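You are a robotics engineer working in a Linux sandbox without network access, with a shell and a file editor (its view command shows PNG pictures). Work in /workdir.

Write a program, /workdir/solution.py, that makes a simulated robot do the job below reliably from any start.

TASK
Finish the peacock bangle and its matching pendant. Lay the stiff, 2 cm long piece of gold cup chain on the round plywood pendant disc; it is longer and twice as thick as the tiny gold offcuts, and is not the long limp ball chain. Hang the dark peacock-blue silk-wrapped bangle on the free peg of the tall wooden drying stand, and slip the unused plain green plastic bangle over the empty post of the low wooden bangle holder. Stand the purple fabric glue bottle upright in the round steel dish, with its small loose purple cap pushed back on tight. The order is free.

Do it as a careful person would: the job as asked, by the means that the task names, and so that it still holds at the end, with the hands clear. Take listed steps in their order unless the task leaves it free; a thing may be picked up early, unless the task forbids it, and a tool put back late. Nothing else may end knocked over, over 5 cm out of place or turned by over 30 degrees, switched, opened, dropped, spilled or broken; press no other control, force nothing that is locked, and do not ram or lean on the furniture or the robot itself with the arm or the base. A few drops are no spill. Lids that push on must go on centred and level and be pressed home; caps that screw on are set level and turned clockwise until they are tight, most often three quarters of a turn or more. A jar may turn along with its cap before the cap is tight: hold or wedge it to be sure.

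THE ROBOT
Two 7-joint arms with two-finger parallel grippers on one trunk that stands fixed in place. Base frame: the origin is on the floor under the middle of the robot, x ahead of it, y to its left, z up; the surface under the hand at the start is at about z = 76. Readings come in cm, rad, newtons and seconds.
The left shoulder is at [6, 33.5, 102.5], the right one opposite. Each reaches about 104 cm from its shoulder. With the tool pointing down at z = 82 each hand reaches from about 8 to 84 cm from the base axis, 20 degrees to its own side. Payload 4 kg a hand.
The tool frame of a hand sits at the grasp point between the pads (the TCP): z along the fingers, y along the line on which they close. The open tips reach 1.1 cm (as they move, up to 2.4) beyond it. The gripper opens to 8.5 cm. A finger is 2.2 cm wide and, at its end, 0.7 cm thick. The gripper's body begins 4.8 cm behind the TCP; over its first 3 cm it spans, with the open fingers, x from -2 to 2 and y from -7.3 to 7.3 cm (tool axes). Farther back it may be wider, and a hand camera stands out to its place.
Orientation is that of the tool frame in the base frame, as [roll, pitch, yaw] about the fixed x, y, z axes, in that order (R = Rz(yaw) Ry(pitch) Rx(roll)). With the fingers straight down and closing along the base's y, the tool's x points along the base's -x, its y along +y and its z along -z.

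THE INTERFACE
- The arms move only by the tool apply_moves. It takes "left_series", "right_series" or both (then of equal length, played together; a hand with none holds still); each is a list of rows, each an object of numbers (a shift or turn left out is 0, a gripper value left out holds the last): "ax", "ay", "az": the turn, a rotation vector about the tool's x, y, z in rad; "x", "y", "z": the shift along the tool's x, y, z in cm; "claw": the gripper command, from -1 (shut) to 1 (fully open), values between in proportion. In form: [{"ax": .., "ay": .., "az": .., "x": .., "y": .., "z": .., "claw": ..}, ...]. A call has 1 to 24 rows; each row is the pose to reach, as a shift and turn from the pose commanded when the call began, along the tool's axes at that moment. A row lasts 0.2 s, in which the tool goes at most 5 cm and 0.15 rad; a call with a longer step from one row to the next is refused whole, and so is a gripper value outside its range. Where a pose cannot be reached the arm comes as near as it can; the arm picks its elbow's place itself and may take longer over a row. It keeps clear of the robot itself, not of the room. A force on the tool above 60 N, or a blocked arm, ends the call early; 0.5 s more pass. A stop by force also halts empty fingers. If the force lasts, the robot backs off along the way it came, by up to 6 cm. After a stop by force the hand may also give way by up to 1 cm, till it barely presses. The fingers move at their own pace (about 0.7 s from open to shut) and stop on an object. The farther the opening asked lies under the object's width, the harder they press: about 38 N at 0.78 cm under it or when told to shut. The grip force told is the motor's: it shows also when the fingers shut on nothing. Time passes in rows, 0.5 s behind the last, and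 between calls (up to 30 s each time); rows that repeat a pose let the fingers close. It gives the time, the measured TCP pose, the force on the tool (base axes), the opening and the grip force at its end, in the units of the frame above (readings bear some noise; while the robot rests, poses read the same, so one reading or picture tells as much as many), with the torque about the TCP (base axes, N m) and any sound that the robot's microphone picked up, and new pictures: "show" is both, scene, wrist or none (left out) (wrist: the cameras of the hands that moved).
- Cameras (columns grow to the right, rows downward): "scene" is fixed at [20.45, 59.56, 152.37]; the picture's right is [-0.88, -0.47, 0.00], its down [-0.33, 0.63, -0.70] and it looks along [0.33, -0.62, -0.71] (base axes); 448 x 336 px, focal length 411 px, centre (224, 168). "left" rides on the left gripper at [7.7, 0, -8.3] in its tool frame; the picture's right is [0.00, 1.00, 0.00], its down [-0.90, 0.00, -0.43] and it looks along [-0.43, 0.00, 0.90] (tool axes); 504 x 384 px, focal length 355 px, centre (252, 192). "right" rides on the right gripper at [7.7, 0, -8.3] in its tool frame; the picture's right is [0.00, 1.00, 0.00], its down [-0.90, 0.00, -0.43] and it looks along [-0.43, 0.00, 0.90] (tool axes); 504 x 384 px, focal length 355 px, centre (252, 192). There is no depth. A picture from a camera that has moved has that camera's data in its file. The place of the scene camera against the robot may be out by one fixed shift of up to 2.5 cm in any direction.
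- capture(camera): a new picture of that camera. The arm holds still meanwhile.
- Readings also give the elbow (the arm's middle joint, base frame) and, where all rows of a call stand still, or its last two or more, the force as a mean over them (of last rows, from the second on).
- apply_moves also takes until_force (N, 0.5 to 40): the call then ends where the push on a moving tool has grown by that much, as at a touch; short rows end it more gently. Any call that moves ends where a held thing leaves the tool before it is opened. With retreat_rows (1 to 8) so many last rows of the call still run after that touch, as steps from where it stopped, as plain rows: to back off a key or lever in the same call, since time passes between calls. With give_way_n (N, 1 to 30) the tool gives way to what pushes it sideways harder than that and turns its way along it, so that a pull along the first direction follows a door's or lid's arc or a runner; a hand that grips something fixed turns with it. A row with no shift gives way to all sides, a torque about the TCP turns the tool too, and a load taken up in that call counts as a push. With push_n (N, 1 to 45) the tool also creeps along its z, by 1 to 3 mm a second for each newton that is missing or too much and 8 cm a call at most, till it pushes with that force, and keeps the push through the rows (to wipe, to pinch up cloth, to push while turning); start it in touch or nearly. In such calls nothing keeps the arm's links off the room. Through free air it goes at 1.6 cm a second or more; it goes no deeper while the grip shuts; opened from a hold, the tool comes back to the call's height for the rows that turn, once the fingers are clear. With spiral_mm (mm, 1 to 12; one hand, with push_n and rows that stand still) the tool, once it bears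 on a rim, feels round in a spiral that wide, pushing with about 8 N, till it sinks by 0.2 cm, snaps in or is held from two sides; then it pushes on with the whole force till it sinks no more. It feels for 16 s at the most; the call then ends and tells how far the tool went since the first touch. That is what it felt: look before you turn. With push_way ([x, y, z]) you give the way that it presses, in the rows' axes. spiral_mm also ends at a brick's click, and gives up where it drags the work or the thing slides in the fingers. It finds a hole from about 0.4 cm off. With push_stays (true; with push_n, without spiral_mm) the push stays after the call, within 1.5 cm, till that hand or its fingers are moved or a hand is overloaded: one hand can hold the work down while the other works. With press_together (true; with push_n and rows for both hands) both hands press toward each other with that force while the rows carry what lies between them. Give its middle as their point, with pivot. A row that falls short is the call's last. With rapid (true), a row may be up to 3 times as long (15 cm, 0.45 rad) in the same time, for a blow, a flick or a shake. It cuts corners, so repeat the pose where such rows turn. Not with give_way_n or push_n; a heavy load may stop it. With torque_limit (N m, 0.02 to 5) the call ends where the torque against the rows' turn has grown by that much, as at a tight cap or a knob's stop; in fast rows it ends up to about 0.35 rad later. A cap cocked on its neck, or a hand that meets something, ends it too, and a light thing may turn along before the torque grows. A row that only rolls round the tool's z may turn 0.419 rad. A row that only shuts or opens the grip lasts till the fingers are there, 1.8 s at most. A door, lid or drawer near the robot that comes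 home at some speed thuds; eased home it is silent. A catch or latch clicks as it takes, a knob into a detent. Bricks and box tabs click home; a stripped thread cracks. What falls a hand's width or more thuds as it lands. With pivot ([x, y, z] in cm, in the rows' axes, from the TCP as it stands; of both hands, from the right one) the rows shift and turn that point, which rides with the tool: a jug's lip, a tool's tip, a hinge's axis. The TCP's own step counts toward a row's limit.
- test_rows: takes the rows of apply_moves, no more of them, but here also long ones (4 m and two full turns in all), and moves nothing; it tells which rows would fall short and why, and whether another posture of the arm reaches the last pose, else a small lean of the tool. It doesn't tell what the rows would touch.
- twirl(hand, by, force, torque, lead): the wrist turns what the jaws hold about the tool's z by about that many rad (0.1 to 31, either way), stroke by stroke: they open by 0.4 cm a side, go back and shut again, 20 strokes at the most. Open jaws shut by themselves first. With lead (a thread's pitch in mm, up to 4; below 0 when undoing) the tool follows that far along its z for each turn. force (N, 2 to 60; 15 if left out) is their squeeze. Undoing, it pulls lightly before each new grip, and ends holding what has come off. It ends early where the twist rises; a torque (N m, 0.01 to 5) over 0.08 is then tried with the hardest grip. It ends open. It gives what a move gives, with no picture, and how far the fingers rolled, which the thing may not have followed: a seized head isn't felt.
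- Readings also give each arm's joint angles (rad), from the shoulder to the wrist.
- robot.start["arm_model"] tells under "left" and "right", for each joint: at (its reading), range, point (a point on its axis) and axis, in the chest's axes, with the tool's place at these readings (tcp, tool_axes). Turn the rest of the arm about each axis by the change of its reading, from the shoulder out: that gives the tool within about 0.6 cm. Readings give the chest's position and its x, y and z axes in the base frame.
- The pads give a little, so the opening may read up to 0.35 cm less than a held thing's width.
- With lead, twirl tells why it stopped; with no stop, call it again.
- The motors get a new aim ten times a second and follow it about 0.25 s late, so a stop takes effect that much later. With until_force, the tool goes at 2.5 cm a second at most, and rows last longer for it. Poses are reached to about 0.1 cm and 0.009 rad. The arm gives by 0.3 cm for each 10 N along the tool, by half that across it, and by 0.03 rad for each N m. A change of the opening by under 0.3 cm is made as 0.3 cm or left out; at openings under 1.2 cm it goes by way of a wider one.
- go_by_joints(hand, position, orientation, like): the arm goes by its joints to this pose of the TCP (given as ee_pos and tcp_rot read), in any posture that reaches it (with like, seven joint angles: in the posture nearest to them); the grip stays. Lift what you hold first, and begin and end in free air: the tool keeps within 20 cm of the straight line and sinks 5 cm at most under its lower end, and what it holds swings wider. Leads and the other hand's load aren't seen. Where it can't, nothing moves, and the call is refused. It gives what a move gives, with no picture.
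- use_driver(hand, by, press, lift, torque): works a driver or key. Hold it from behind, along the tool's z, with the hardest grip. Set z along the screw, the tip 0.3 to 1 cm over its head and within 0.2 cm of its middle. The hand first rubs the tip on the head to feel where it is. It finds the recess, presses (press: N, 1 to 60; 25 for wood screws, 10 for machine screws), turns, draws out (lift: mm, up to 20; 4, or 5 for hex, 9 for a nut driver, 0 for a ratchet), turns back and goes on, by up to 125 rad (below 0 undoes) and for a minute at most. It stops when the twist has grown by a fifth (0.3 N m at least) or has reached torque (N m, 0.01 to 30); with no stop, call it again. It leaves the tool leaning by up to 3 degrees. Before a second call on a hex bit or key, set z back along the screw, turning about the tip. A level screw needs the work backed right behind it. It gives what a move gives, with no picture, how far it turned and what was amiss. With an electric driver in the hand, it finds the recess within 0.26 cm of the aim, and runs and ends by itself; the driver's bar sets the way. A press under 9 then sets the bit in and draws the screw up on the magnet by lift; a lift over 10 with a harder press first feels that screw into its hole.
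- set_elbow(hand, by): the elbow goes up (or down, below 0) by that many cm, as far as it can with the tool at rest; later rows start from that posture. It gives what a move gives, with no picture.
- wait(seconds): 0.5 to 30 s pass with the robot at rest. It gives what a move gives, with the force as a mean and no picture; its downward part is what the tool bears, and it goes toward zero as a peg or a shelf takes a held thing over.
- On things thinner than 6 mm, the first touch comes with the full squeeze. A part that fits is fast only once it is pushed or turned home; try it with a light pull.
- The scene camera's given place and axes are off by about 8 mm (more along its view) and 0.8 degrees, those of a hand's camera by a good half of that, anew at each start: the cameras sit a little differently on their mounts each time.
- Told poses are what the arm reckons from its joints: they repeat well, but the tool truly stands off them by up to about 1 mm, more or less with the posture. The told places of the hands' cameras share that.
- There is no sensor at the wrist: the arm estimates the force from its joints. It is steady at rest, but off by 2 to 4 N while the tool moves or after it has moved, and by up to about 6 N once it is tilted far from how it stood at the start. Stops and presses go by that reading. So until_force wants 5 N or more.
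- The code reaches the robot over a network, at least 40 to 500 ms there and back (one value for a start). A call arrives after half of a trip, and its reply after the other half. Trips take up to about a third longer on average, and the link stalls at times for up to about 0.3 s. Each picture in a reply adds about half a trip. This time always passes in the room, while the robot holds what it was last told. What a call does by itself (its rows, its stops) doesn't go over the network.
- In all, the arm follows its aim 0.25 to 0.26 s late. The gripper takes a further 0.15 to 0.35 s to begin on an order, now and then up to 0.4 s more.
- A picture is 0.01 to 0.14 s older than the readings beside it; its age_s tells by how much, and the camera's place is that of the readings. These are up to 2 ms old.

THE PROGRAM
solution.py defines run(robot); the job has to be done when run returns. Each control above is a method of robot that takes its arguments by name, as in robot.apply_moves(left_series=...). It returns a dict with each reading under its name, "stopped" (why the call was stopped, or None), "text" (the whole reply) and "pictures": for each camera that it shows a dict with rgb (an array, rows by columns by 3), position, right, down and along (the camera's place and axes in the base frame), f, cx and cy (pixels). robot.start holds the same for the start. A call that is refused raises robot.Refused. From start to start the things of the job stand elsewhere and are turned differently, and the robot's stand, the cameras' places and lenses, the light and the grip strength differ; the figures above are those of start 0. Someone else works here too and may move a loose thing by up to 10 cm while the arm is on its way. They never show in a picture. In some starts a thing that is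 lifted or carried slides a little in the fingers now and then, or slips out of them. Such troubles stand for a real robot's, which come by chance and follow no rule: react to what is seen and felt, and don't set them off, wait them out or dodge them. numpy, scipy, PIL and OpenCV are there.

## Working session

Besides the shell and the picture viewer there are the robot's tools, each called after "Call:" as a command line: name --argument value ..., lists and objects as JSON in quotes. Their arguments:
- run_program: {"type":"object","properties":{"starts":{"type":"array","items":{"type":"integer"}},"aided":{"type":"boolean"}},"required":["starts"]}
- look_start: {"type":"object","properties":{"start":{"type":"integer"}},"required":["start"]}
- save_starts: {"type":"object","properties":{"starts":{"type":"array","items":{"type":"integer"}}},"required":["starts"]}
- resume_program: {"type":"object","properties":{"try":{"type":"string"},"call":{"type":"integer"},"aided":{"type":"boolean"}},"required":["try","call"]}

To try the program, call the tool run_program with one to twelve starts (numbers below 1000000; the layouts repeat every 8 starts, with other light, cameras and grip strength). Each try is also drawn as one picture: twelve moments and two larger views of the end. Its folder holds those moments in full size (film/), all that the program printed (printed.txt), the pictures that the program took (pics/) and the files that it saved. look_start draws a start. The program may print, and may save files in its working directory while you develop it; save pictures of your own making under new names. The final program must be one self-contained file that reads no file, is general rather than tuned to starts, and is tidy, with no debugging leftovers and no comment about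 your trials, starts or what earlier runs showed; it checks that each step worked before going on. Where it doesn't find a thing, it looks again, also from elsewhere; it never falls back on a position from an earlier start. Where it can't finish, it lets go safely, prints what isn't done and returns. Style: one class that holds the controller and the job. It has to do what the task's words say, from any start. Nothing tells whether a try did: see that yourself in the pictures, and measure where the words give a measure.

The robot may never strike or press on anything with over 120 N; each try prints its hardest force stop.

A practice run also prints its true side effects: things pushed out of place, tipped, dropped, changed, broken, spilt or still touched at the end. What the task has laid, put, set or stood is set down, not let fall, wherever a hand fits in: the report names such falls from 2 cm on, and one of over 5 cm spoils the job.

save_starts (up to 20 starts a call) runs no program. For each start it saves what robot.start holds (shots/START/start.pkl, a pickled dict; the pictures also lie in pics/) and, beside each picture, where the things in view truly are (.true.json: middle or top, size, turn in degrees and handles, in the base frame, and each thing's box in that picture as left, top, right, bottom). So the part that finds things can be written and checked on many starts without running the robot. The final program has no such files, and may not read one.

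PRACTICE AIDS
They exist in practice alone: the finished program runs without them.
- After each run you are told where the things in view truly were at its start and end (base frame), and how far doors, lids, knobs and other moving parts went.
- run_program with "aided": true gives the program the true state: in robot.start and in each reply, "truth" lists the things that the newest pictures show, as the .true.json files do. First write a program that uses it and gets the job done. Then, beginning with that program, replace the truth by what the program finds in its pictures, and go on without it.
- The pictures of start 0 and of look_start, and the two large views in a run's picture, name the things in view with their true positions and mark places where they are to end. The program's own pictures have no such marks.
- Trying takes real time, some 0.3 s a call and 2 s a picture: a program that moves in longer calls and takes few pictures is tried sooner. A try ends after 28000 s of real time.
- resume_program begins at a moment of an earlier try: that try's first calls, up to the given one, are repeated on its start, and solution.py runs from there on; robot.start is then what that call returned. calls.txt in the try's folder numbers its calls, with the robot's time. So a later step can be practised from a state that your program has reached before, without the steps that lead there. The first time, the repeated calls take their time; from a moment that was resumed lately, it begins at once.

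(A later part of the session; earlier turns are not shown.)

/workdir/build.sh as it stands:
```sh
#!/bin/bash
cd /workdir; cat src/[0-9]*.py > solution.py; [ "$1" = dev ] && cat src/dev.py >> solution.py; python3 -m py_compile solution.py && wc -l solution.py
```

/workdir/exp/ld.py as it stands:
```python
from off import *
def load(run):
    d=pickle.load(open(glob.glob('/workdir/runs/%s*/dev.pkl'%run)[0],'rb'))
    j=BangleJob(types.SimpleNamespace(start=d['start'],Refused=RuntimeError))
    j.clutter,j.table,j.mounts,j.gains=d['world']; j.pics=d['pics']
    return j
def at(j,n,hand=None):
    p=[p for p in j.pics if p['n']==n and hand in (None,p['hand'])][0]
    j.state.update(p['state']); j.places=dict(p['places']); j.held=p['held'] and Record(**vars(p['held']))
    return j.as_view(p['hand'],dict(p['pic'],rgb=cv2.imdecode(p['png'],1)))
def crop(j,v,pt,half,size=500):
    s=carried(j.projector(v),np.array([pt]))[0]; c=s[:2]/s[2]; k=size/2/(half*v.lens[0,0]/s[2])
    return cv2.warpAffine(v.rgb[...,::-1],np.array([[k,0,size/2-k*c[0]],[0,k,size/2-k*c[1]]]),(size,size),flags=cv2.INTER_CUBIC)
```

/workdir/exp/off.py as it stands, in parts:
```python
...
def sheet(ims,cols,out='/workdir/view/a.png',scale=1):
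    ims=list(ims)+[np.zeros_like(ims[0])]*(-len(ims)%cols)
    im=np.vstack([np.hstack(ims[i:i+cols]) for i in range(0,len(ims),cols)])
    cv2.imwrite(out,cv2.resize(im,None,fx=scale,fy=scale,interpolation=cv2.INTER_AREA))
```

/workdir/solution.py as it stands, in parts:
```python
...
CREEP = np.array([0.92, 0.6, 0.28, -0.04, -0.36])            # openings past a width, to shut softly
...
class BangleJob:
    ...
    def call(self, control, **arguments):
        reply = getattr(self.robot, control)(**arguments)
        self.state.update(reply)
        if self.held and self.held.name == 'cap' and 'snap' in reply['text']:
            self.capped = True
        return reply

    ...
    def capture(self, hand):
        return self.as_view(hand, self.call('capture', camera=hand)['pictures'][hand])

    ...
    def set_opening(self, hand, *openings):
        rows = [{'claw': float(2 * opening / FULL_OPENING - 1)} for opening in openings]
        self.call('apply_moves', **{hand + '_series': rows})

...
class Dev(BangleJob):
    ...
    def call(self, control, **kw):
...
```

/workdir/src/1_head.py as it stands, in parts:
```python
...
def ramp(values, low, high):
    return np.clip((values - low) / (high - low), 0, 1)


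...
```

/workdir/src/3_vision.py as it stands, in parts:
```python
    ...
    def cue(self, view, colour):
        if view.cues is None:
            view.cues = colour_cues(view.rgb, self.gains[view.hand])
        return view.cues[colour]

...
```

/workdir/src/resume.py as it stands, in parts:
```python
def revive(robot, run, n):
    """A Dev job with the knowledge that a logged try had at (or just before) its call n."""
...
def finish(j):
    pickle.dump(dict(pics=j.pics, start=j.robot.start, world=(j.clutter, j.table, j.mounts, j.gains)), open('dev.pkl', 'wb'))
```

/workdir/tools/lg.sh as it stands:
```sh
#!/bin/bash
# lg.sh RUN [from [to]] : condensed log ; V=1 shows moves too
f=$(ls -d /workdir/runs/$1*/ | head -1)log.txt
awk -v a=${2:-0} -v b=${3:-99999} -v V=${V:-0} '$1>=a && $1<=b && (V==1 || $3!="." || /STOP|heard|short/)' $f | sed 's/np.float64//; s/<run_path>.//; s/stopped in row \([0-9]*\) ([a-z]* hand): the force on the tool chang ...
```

```bash
cd /workdir; grep -h "left the\|STOP stopped" runs/019_*/log.txt | grep -v "changed by as much" | cut -c1-330; echo; V=1 W=150 tools/lg.sh 019_start12 90 101 | grep -v FIT; echo; V=1 W=150 tools/lg.sh 019_start12 207 216 | grep -v FIT
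```

```text
213   374   . l 5  [69.18 14.51 82.62] hd-13 t50 w5.68 g3.7 F [ 1 -1  0] q [ 0.3  0.8 -0.   1.9 -0.2 -0.5  0.2] e132 STOP stopped in row 5 (left hand): the held thing left the tool; the commanded pose is now the measured one 
388   690   . r 6  [75.3   9.42 78.41] hd-14 t43f w5.87 g3.5 F [2 0 1] q [ 0.7  1.3 -0.3  0.8  1.1  1.   1.6] e114 STOP stopped in row 6 (right hand): the held thing left the tool; the commanded pose is now the measured one 
369   594   . l 6  [74.26 14.66 78.42] hd-27 t50 w5.84 g3.9 F [1 1 0] q [-0.4  1.3 -1.   1.7 -0.6 -0.5  1.5] e116 STOP stopped in row 6 (left hand): the held thing left the tool; the commanded pose is now the measured one 
208   336   . l 5  [79.35 19.64 82.43] hd-28 t50 w5.83 g0.0 F [ 1 -1 -2] q [-0.3  1.  -0.6  1.6 -0.1 -0.1  0.7] e124 STOP stopped in row 5 (left hand): the held thing left the tool; the commanded pose is now the measured one 
227   422   . r 5  [48.26 -6.19 82.49] hd108 t0 w0.00 g32.2 F [0 0 0] q [ 0.4  0.7 -0.3  1.6  0.3  0.8 -0.1] e134 STOP stopped in row 5 (right hand): the held thing left the tool; the commanded pose is now the measured one 

 92 153 . l 4 [80.06 -12.11 89.08] hd-30 t57 w3.84 g28.0 F [3 -1 1] q [0.5 1. -0.1 1.2 -0.7 -0.1 0.7] e125 
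 92 153 == bring_in bottle
 93 156 . l 10 {'until_force': 8} [80.07 -12.15 85.54] hd-30 t57 w3.84 g27.9 F [2 -1 3] q [0.5 1.1 -0.2 1.2 -0.7 -0.2 0.8] e122 
 94 158 . l 10 {'until_force': 5} [80.08 -12.14 84.31] hd-30 t57 w3.84 g28.4 F [1 -1 8] q [0.5 1.1 -0.2 1.2 -0.7 -0.2 0.8] e122 
 96 158 == release 
 97 160 . l 1 [80.03 -12.05 83.9] hd-30 t57 w5.95 g0.1 F [1 -1 2] q [0.5 1.1 -0.2 1.2 -0.7 -0.2 0.8] e121 
 98 162 . l 7 [73.54 -8.32 88.89] hd-30 t57 w5.95 g0.1 F [5 -4 2] q [0.4 0.9 -0.3 1.5 -0.6 -0.3 0.8] e128 
101 164 PLAN cap ('right', (0.5))
101 164 == pick cap

208 363 . l 4 [65.62 15.4 81.82] hd-12 t50 w8.51 g0.1 F [0 -2 3] q [0.3 0.8 -0.1 2.1 -0.2 -0.6 0.1] e132 
209 366 . l 12 {'until_force': 10} [69.31 14.54 78.59] hd-13 t50 w8.51 g0.0 F [1 -2 3] q [0.3 0.9 -0.1 1.9 -0.2 -0.6 0.1] e128 
211 367 . l 3 [69.23 14.56 78.62] hd-13 t50 w8.51 g0.1 F [2 -4 1] q [0.3 0.9 -0.1 1.9 -0.2 -0.6 0.1] e128 
212 371 . l 6 [69.21 14.54 78.71] hd-12 t50 w5.84 g4.6 F [1 0 6] q [0.3 0.9 -0.1 1.9 -0.2 -0.6 0.1] e129 
212 371 == lift 
213 374 . l 5 [69.18 14.51 82.62] hd-13 t50 w5.68 g3.7 F [1 -1 0] q [0.3 0.8 -0. 1.9 -0.2 -0.5 0.2] e132 STOP stopped in row 5 (left hand): the held t
213 374 SETBACK NoneType: None
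214 375 == put peacock
216 381 . l 21 [50.91 -9.4 101.62] hd-17 t41 w5.73 g4.7 F [2 0 3] q [1.4 0.5 0.6 1.7 0.3 0.5 0.6] e140 
```

```bash
cd /workdir; W=140 tools/lg.sh 019_start22 | awk '/PLAN chain/{f=1} f' | grep -v "turned" | head -60
```

```text
212 388 PLAN chain ('right', (0.2))
212 388 == pick chain
220 410 FIT chain [48.26 -6.14 76.2] ax [0.75 0.66 0.] d [0.07 0.13 0.] 0deg m0.89 v1.00 c0.00
223 415 FIT chain [48.25 -6.13 76.2] ax [0.75 0.66 0.] d [-0.01 0.01 0.] 0deg m0.89 v1.00 c0.02
225 419 . r 8 {'until_force': 5} [48.28 -6.11 78.48] hd131 t0 w1.55 g0.1 F [-1 1 -1] q [0.4 0.8 -0.3 1.6 0.3 0.8 -0.1] e132 STOP r6 touch
226 421 == lift 
227 422 . r 5 [48.26 -6.19 82.49] hd108 t0 w0.00 g32.2 F [0 0 0] q [0.4 0.7 -0.3 1.6 0.3 0.8 -0.1] e134 STOP stopped in row 5 (right hand): 
227 422 SETBACK NoneType: None
228 424 == look_round 
240 446 FIT bottle [92.32 -22.9 84.02] ax [0. 0. 1.] d [0. 0. 0.] 0deg m0.00 v0.00 c0.00
240 446 FIT green [52.58 26.17 77.27] ax [-0.14 -0.22 0.97] d [0. 0. 0.] 0deg m0.00 v0.00 c0.00
240 446 FIT peacock [55.53 -35.55 89.64] ax [-0.94 0.01 0.35] d [0. 0. 0.] 0deg m0.00 v0.00 c0.00
240 446 FIT stand [56.04 -30.06 84.77] ax [1. -0.01 0.] d [0.05 0.19 0.] 0deg m0.96 v0.40 c0.01
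240 446 FIT holder [57.19 25.78 80.57] ax [1. -0.01 0.] d [0.28 -0.03 0.] 0deg m0.79 v0.12 c0.05
240 446 FIT dish [92.33 -22.73 78.07] ax [0. 0. 1.] d [0. 0. 0.] 0deg m0.00 v0.00 c0.00
240 446 FIT disc [53.59 7.25 76.17] ax [0. 0. 1.] d [-0.02 0.09 0.] 0deg m0.88 v1.00 c0.00
240 446 FIT chain [48.23 -6.16 76.2] ax [0.74 0.67 0.] d [0. 0. 0.] 0deg m0.77 v1.00 c0.00
240 446 PLAN chain ('right', (0.2))
240 446 == pick chain
245 456 FIT chain [48.23 -6.13 76.2] ax [0.75 0.67 0.] d [0. 0.03 0.] 0deg m0.89 v1.00 c0.00
248 461 FIT chain [48.28 -6.08 76.2] ax [0.77 0.64 0.] d [0.06 0.06 0.] 0deg m0.87 v1.00 c0.01
250 465 . r 8 {'until_force': 5} [48.31 -6.07 78.44] hd130 t0 w1.55 g0.0 F [0 0 -1] q [0.7 0.8 0.3 1.7 -0.3 0.8 0.4] e132 STOP r5 touch
251 466 == lift 
252 468 == put chain
255 471 FIT disc [53.68 7.4 76.17] ax [0. 0. 1.] d [0.07 0.23 0.] 0deg m1.00 v0.99 c0.00
256 473 == bring_in chain
258 479 . r 11 {'until_force': 5} [53.71 7.44 78.76] hd6 t0 w0.35 g35.3 F [-2 1 0] q [0.8 1. 0.3 1.1 -0.3 1.1 0.2] e125 STOP r9 touch
259 479 FIT disc [53.67 7.38 76.17] ax [0. 0. 1.] d [-0.01 -0.01 0.] 0deg m0.99 v0.50 c0.00
259 479 == release 
263 485 FIT chain [53.73 7.4 76.51] ax [-0.71 -0.71 -0.] d [0.04 -0.01 0.] 0deg m0.59 v1.00 c0.00
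263 485 == inspect peacock
263 485 == look_round 
268 494 FIT peacock [54.6 -35.35 89.64] ax [-0.9 -0.26 0.35] d [-0.93 0.2 0.] 15deg m0.35 v0.82 c0.05
268 494 == inspect bottle
268 494 == look_round 
273 502 FIT bottle [92.45 -22.74 84.02] ax [0. 0. 1.] d [0.13 0.16 0.] 0deg m0.68 v0.45 c0.09
273 502 == look_round 
285 528 set_elbow r 0 [56.88 -40.64 107.45] hd55 t0 w8.53 g0.1 F [-1 -1 -2] q [0.1 0.5 0.5 1.1 -0.3 1.6 -1.] e139 
286 528 FIT bottle [92.32 -22.9 84.02] ax [0. 0. 1.] d [0. 0. 0.] 0deg m0.00 v0.00 c0.00
286 528 FIT green [52.58 26.17 77.27] ax [-0.14 -0.22 0.97] d [0. 0. 0.] 0deg m0.00 v0.00 c0.00
286 528 FIT stand [56.05 -30.12 84.77] ax [1. -0. 0.] d [0.06 0.13 0.] 0deg m0.82 v0.92 c0.08
286 528 FIT holder [56.91 25.8 80.57] ax [1. 0.07 0.] d [0. 0. 0.] 0deg m0.00 v0.00 c0.00
286 528 FIT dish [92.33 -22.73 78.07] ax [0. 0. 1.] d [0. 0. 0.] 0deg m0.00 v0.00 c0.00
286 528 FIT disc [53.5 7.88 76.17] ax [0. 0. 1.] d [-0.17 0.5 0.] 0deg m0.95 v0.41 c0.04
286 528 FIT chain [53.68 8.04 76.51] ax [-0.71 -0.7 -0.] d [-0.05 0.64 0.] 0deg m-0.02 v0.00 c0.00
286 528 FIT peacock [54.93 -35.47 89.49] ax [-1. -0.06 -0.04] d [0. 0. 0.] 0deg m0.68 v0.82 c0.02
286 528 == inspect peacock
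286 528 == look_round 
291 535 FIT peacock [55.02 -35.53 89.49] ax [-1. -0.07 -0.04] d [0.09 -0.06 0.] 1deg m0.63 v0.81 c0.04
291 535 == inspect bottle
291 535 == look_round 
296 543 FIT bottle [92.45 -22.73 84.02] ax [0. 0. 1.] d [0.13 0.17 0.] 0deg m0.68 v0.45 c0.09
299 550 END cpu 36
```

```bash
cd /workdir; cat src/resume.py; cat exp/x1.py | head -30; sed -n 205,214p runs/019_start12/calls.txt | cut -c1-150
```

```text
def revive(robot, run, n):
    """A Dev job with the knowledge that a logged try had at (or just before) its call n."""
    np.set_printoptions(precision=2, suppress=True, linewidth=200)
    import glob
    d = pickle.load(open(glob.glob('/workdir/runs/%s*/dev.pkl' % run)[0], 'rb'))
    now = dict(robot.start)

    class R:
        start = d['start']
        def __getattr__(s, k): return getattr(robot, k)
    j = Dev(R()); j.clutter, j.table, j.mounts, j.gains = d['world']
    p = [p for p in d['pics'] if p['n'] <= n][-1]
    j.state.update(p['state']); j.state.update(now); j.places = dict(p['places']); j.held = p['held']; j.surveys = 1; j.n = n
    return j


def finish(j):
    pickle.dump(dict(pics=j.pics, start=j.robot.start, world=(j.clutter, j.table, j.mounts, j.gains)), open('dev.pkl', 'wb'))


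def run(robot):
    run_, n = open('/workdir/exp/x1.txt').read().split(); n = int(n)
    j = revive(robot, run_, n)
    try:
        h = 'right'
        ring = j.places['green']
        j.set_opening(h, *(6.8 + np.array([0.92, 0.6, 0.28, -0.04, -0.36])), 0); j.capture(h)
        j.threads = np.array([ring[:3, 3] + 3.2 * np.array([np.cos(157 * DEGREE), np.sin(157 * DEGREE), 0]) + 0.55 * UP])
        j.held = Record(name='green', hand=h, grip=j.grip_of('green', j.tool(h)), tries=0); del j.places['green']
        j.lift(); j.capture(h)
        j.move(h, [shifted(j.tool(h), 4 * UP - 3 * AHEAD + 6 * LEFT)]); j.capture(h)
    finally:
        finish(j)
205 358.5 s apply_moves
206 360.9 s apply_moves
207 361.1 s capture
208 362.7 s apply_moves
209 365.7 s apply_moves
210 365.9 s capture
211 367.3 s apply_moves
212 370.8 s apply_moves
213 373.8 s apply_moves
214 375.4 s wait
```

```bash
cd /workdir; cat > exp/x2.py <<'EOF'


def run(robot):
    j = revive(robot, '019_start12', 211)
    try:
        h = 'left'
        j.set_opening(h, *(6.9 + CREEP))
        for w in (6.0, 5.6, 5.2, 4.8, 4.4, 4.0, 3.0):
            j.set_opening(h, w); r = j.call('wait', seconds=1); r2 = j.call('wait', seconds=1)
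            print(w, r['left_opening'], r['left_grasp_force'], r2['left_opening'], r2['left_grasp_force'], r2['left_ft_force'])
            j.capture(h)
        j.set_opening(h, 8.5); j.capture(h)
    finally:
        finish(j)
EOF
./build.sh dev; cat src/resume.py exp/x2.py >> solution.py
```

```text
1521 solution.py
```

Call:
resume_program --try "019_start12" --call 211

```text
start 12: the program ran to its end; ended at 407 s after 31 calls; force stops 0; side effects: none; picture: runs/020_start12/film.png
truly, at the start (base frame, cm): gold cup chain middle [66.4, 5.7, 76.2], turned 51.0 degrees; plywood pendant disc middle [42.3, 8.9, 76.1], turned -38.0 degrees; peacock silk bangle middle [70.1, 14.2, 76.6], turned -90.0 degrees; drying peg top [45.0, -30.5, 92.7], turned -90.0 degrees; plastic bangle middle [68.6, -5.4, 76.6], turned -90.0 degrees; front bangle post top [42.4, 31.0, 77.4], turned -90.0 degrees; fabric glue bottle middle [63.2, 0.3, 77.9], turned 94.0 degrees; steel dish middle [81.4, -12.5, 77.6], turned -84.0 degrees; beaded silk bangle middle [43.2, -19.5, 89.7], turned -90.0 degrees; beaded silk bangle middle [45.6, -19.5, 89.7], turned -90.0 degrees; beaded silk bangle middle [48.0, -19.5, 89.7], turned -90.0 degrees; drying stand middle [46.0, -25.0, 84.7], turned -90.0 degrees; glue cap middle [47.0, 1.0, 77.5], turned -90.0 degrees; plastic bangle middle [51.5, 31.1, 82.9], turned -18.0 degrees; tweezers middle [63.5, -19.4, 76.4], turned -2.0 degrees; tweezer leg middle [62.3, -19.9, 76.4], turned to -0.0 degrees (shut 0.0, open 5.0)
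truly, at the end (base frame, cm): gold cup chain middle [66.4, 5.7, 76.2], turned 51.0 degrees; plywood pendant disc middle [42.3, 8.9, 76.1], turned -38.0 degrees; peacock silk bangle middle [70.5, 14.3, 76.6], turned -90.0 degrees; drying peg top [45.0, -30.5, 92.7], turned -90.0 degrees; plastic bangle middle [42.1, 30.8, 78.0], turned -16.0 degrees; front bangle post top [42.4, 30.9, 77.4], turned -90.0 degrees; fabric glue bottle middle [82.3, -13.2, 84.0], turned -135.0 degrees; steel dish middle [81.5, -12.5, 77.6], turned -84.0 degrees; gold ball chain middle [67.3, 10.1, 76.1]; gold chain offcut middle [72.2, 9.6, 76.1], turned -90.0 degrees; green stone strip middle [73.1, 9.3, 76.1], turned -164.0 degrees; gold chain offcut middle [73.8, 9.8, 76.1], turned -90.0 degrees; silver thread end middle [74.2, 5.3, 76.0]; silk thread spool middle [79.0, 0.1, 77.4], turned 165.0 degrees; silk thread spool middle [75.3, -2.0, 77.4], turned 166.0 degrees; plastic bangle middle [51.4, 30.7, 79.3], turned -72.0 degrees
truly, parts that move: tweezer leg turns from 0 (shut) to 5 (open) degrees: -0 at the start, -0 to -0 on the way, -0 at the end; lamp shade turns from -35 (shut) to 35 (open) degrees: -0.3 at the start, -0.3 to -0.3 on the way, -0.3 at the end
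6.0 6.16 2.6 6.16 2.1 [1.8, -1.5, 2.3]
5.6 5.73 4.5 5.73 4.1 [1.6, -1.5, 2.3]
5.2 5.44 6.6 5.44 6.9 [1.7, -1.5, 2.3]
4.8 5.12 9.7 5.12 10.1 [2.0, -1.4, 2.6]
4.4 4.83 14.7 4.83 14.5 [1.6, -1.2, 3.3]
4.0 4.67 17.3 4.67 18.0 [0.7, -1.4, 4.5]
3.0 4.51 22.6 4.51 23.0 [0.2, -1.3, 4.5]
```

```bash
cd /workdir; ./build.sh dev; tail -5 solution.py; ls runs/020_start12/pics | head -20; cat tools/sheet.py | head -20
```

```text
1521 solution.py
    try:
        job.work()
    finally:
        job.note('END cpu %.0f' % time.process_time())
        pickle.dump(dict(pics=job.pics, start=robot.start, world=(job.clutter, job.table, job.mounts, job.gains)), open('dev.pkl', 'wb'))
252_left.json
252_left.png
256_left.json
256_left.png
261_left.json
261_left.png
265_left.json
265_left.png
269_left.json
269_left.png
273_left.json
273_left.png
278_left.json
278_left.png
280_left.json
280_left.png
import sys, cv2, numpy as np
def sheet(ims,out,cols=3,size=(504,384),labels=None):
    ims=[cv2.resize(i,size,interpolation=cv2.INTER_AREA if i.shape[1]>size[0] else cv2.INTER_CUBIC) for i in ims]
    if labels:
        for i,l in zip(ims,labels): cv2.putText(i,str(l),(4,14),0,0.5,(0,255,255),1,cv2.LINE_AA)
    while len(ims)%cols: ims.append(np.zeros_like(ims[0]))
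    cv2.imwrite(out,np.vstack([np.hstack(ims[k:k+cols]) for k in range(0,len(ims),cols)]))
if __name__=='__main__':
    fs=sys.argv[3:]
    sheet([cv2.imread(f) for f in fs],sys.argv[1],int(sys.argv[2]),labels=[f.split('/')[-1] for f in fs])
```

```bash
cd /workdir; python3 tools/sheet.py view/a.png 3 runs/020_start12/pics/{252,261,265,269,278,280}_left.png
```

```text
(no output)
```

View /workdir/view/a.png

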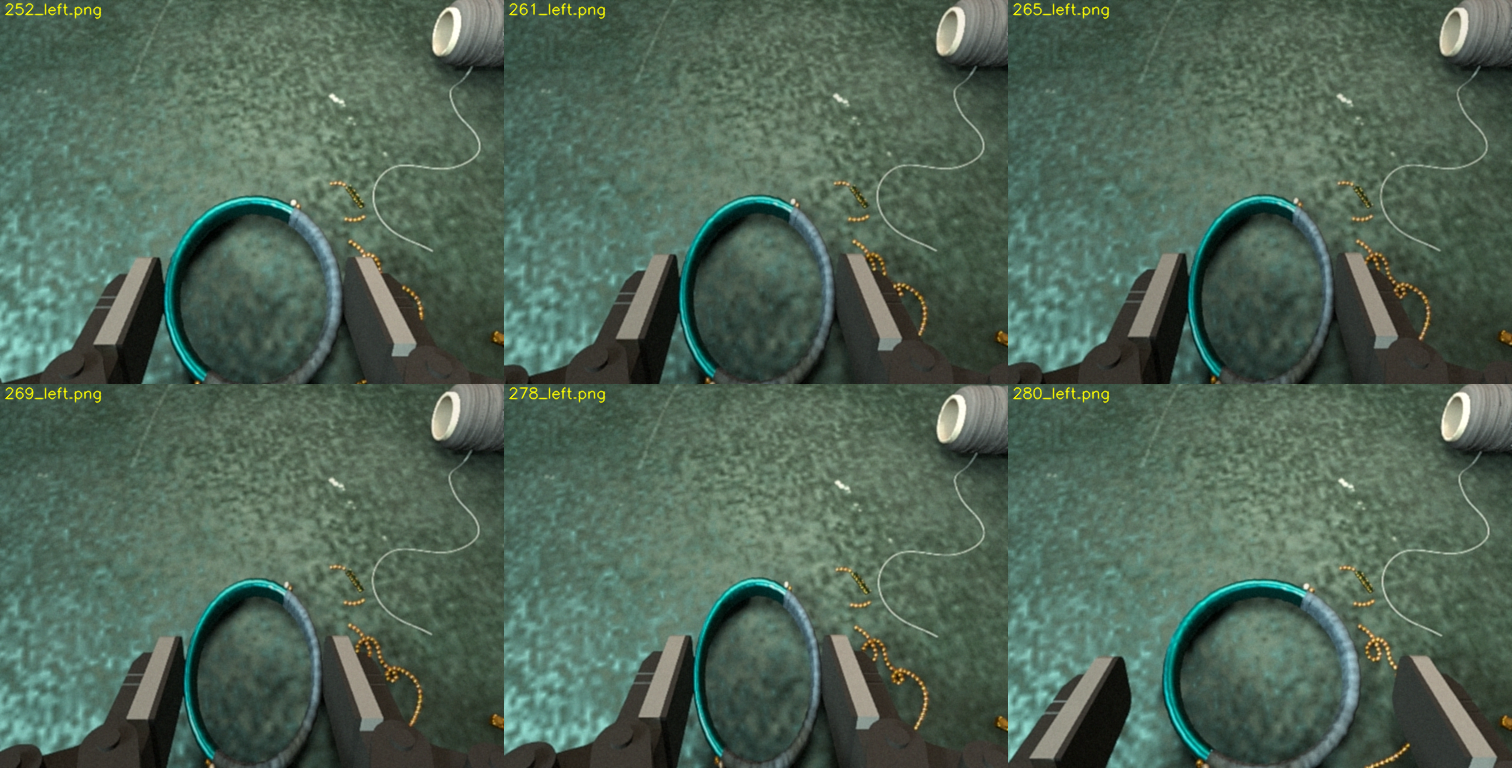

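```bash
cd /workdir/exp; cat off.py | head -20; cat > pk.py <<'EOF'
from ld import *
import re
np.set_printoptions(precision=2,suppress=True)
ims=[]
for run,n in (('019_start16',207),('019_start16',219),('019_start16',216),('019_start19',367),('019_start19',375),('019_start12',218)):
    j=load(run); v=at(j,n)
    im=cv2.GaussianBlur(v.rgb.astype(np.float32),(0,0),0.7)*j.gains[v.hand].astype(np.float32)
    L=np.log(im+6); red,blue=L[...,0]-L[...,1],L[...,2]-L[...,1]
    g=lambda a,lo,hi: cv2.applyColorMap(np.uint8(255*ramp(a,lo,hi)),cv2.COLORMAP_JET)
    ims+=[v.rgb[...,::-1].copy(),g(red,-0.8,0.2),g(blue,-0.3,0.3),cv2.cvtColor(np.uint8(255*j.cue(v,'peacock')),cv2.COLOR_GRAY2BGR)]
sheet(ims,'/workdir/view/a.png',4,(378,288))
EOF
python3 pk.py
```

```text
"""offline harness: build a BangleJob from a logged run"""
import sys,pickle,time,glob,numpy as np,cv2,types
np.set_printoptions(precision=2,suppress=True,linewidth=170)
import os
src=''.join(open(f).read() for f in sorted(glob.glob('/workdir/src/[0-9]*.py')))
open('/workdir/exp/_sol.py','w').write(src)
sys.path.insert(0,'/workdir/exp')
from _sol import *
import _sol as S
def job_from(path):
    L=pickle.load(open(path,'rb')); j=BangleJob(types.SimpleNamespace(start=L['start']))
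    V=[j.as_view(h,L['start']['pictures'][h]) for h in HANDS]
    return j,V+more(j,path)
def more(j,path):
    V=[]
    for d in pickle.load(open(path,'rb'))['log']:
        if d['cam']=='scene' or d['tag']: continue
        j.state.update({k:v for k,v in d.items() if k not in('pic','cam','tag')}); V.append(j.as_view(d['cam'],d['pic'])); V[-1].state=dict(j.state)
    return V
def overlay(j,v,parts,im=None,col=(0,255,255)):Traceback (most recent call last):
  File "/workdir/exp/pk.py", line 11, in <module>
    sheet(ims,'/workdir/view/a.png',4,(378,288))
    ~~~~~^^^^^^^^^^^^^^^^^^^^^^^^^^^^^^^^^^^^^^^
  File "/workdir/exp/off.py", line 24, in sheet
    ims=list(ims)+[np.zeros_like(ims[0])]*(-len(ims)%cols)
                                           ~~~~~~~~~^~~~~
TypeError: unsupported operand type(s) for %: 'int' and 'str'
```

View /workdir/view/a.png

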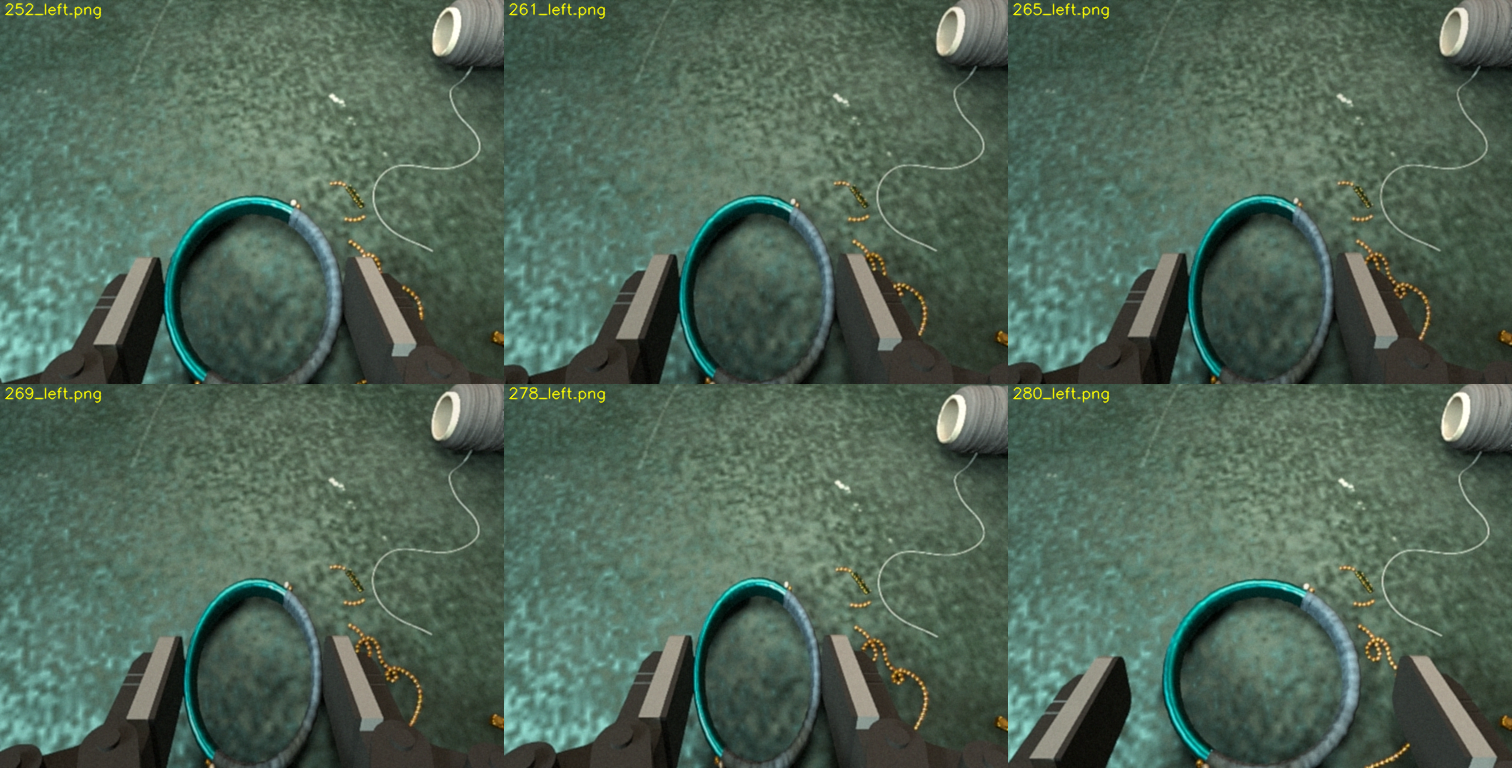

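```bash
cd /workdir/exp; sed -n 20,28p off.py; sed -i "s#^sheet(ims.*#sheet([cv2.resize(i,(378,288),interpolation=cv2.INTER_AREA) for i in ims],4)#" pk.py; python3 pk.py; ls -la ../view/*.png | head
```

```text
def overlay(j,v,parts,im=None,col=(0,255,255)):
    im=v.rgb[...,::-1].copy() if im is None else im
    m=j.cover(v,parts).astype(np.uint8); cs,_=cv2.findContours(m,cv2.RETR_LIST,cv2.CHAIN_APPROX_NONE); cv2.drawContours(im,cs,-1,col,1); return im
def sheet(ims,cols,out='/workdir/view/a.png',scale=1):
    ims=list(ims)+[np.zeros_like(ims[0])]*(-len(ims)%cols)
    im=np.vstack([np.hstack(ims[i:i+cols]) for i in range(0,len(ims),cols)])
    cv2.imwrite(out,cv2.resize(im,None,fx=scale,fy=scale,interpolation=cv2.INTER_AREA))
-rw-r--r-- 1 agent agent 3275720 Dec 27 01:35 ../view/a.png
-rw-r--r-- 1 agent agent 1818188 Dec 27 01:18 ../view/b.png
-rw-r--r-- 1 agent agent 1146190 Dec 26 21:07 ../view/s0.png
-rw-r--r-- 1 agent agent 1141818 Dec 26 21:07 ../view/s1.png
-rw-r--r-- 1 agent agent 1159903 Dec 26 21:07 ../view/s10.png
-rw-r--r-- 1 agent agent 1143508 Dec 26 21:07 ../view/s11.png
-rw-r--r-- 1 agent agent 1118849 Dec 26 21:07 ../view/s12.png
-rw-r--r-- 1 agent agent 1058213 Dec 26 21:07 ../view/s13.png
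-rw-r--r-- 1 agent agent 1102243 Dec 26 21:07 ../view/s14.png
-rw-r--r-- 1 agent agent 1204717 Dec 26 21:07 ../view/s15.png
```

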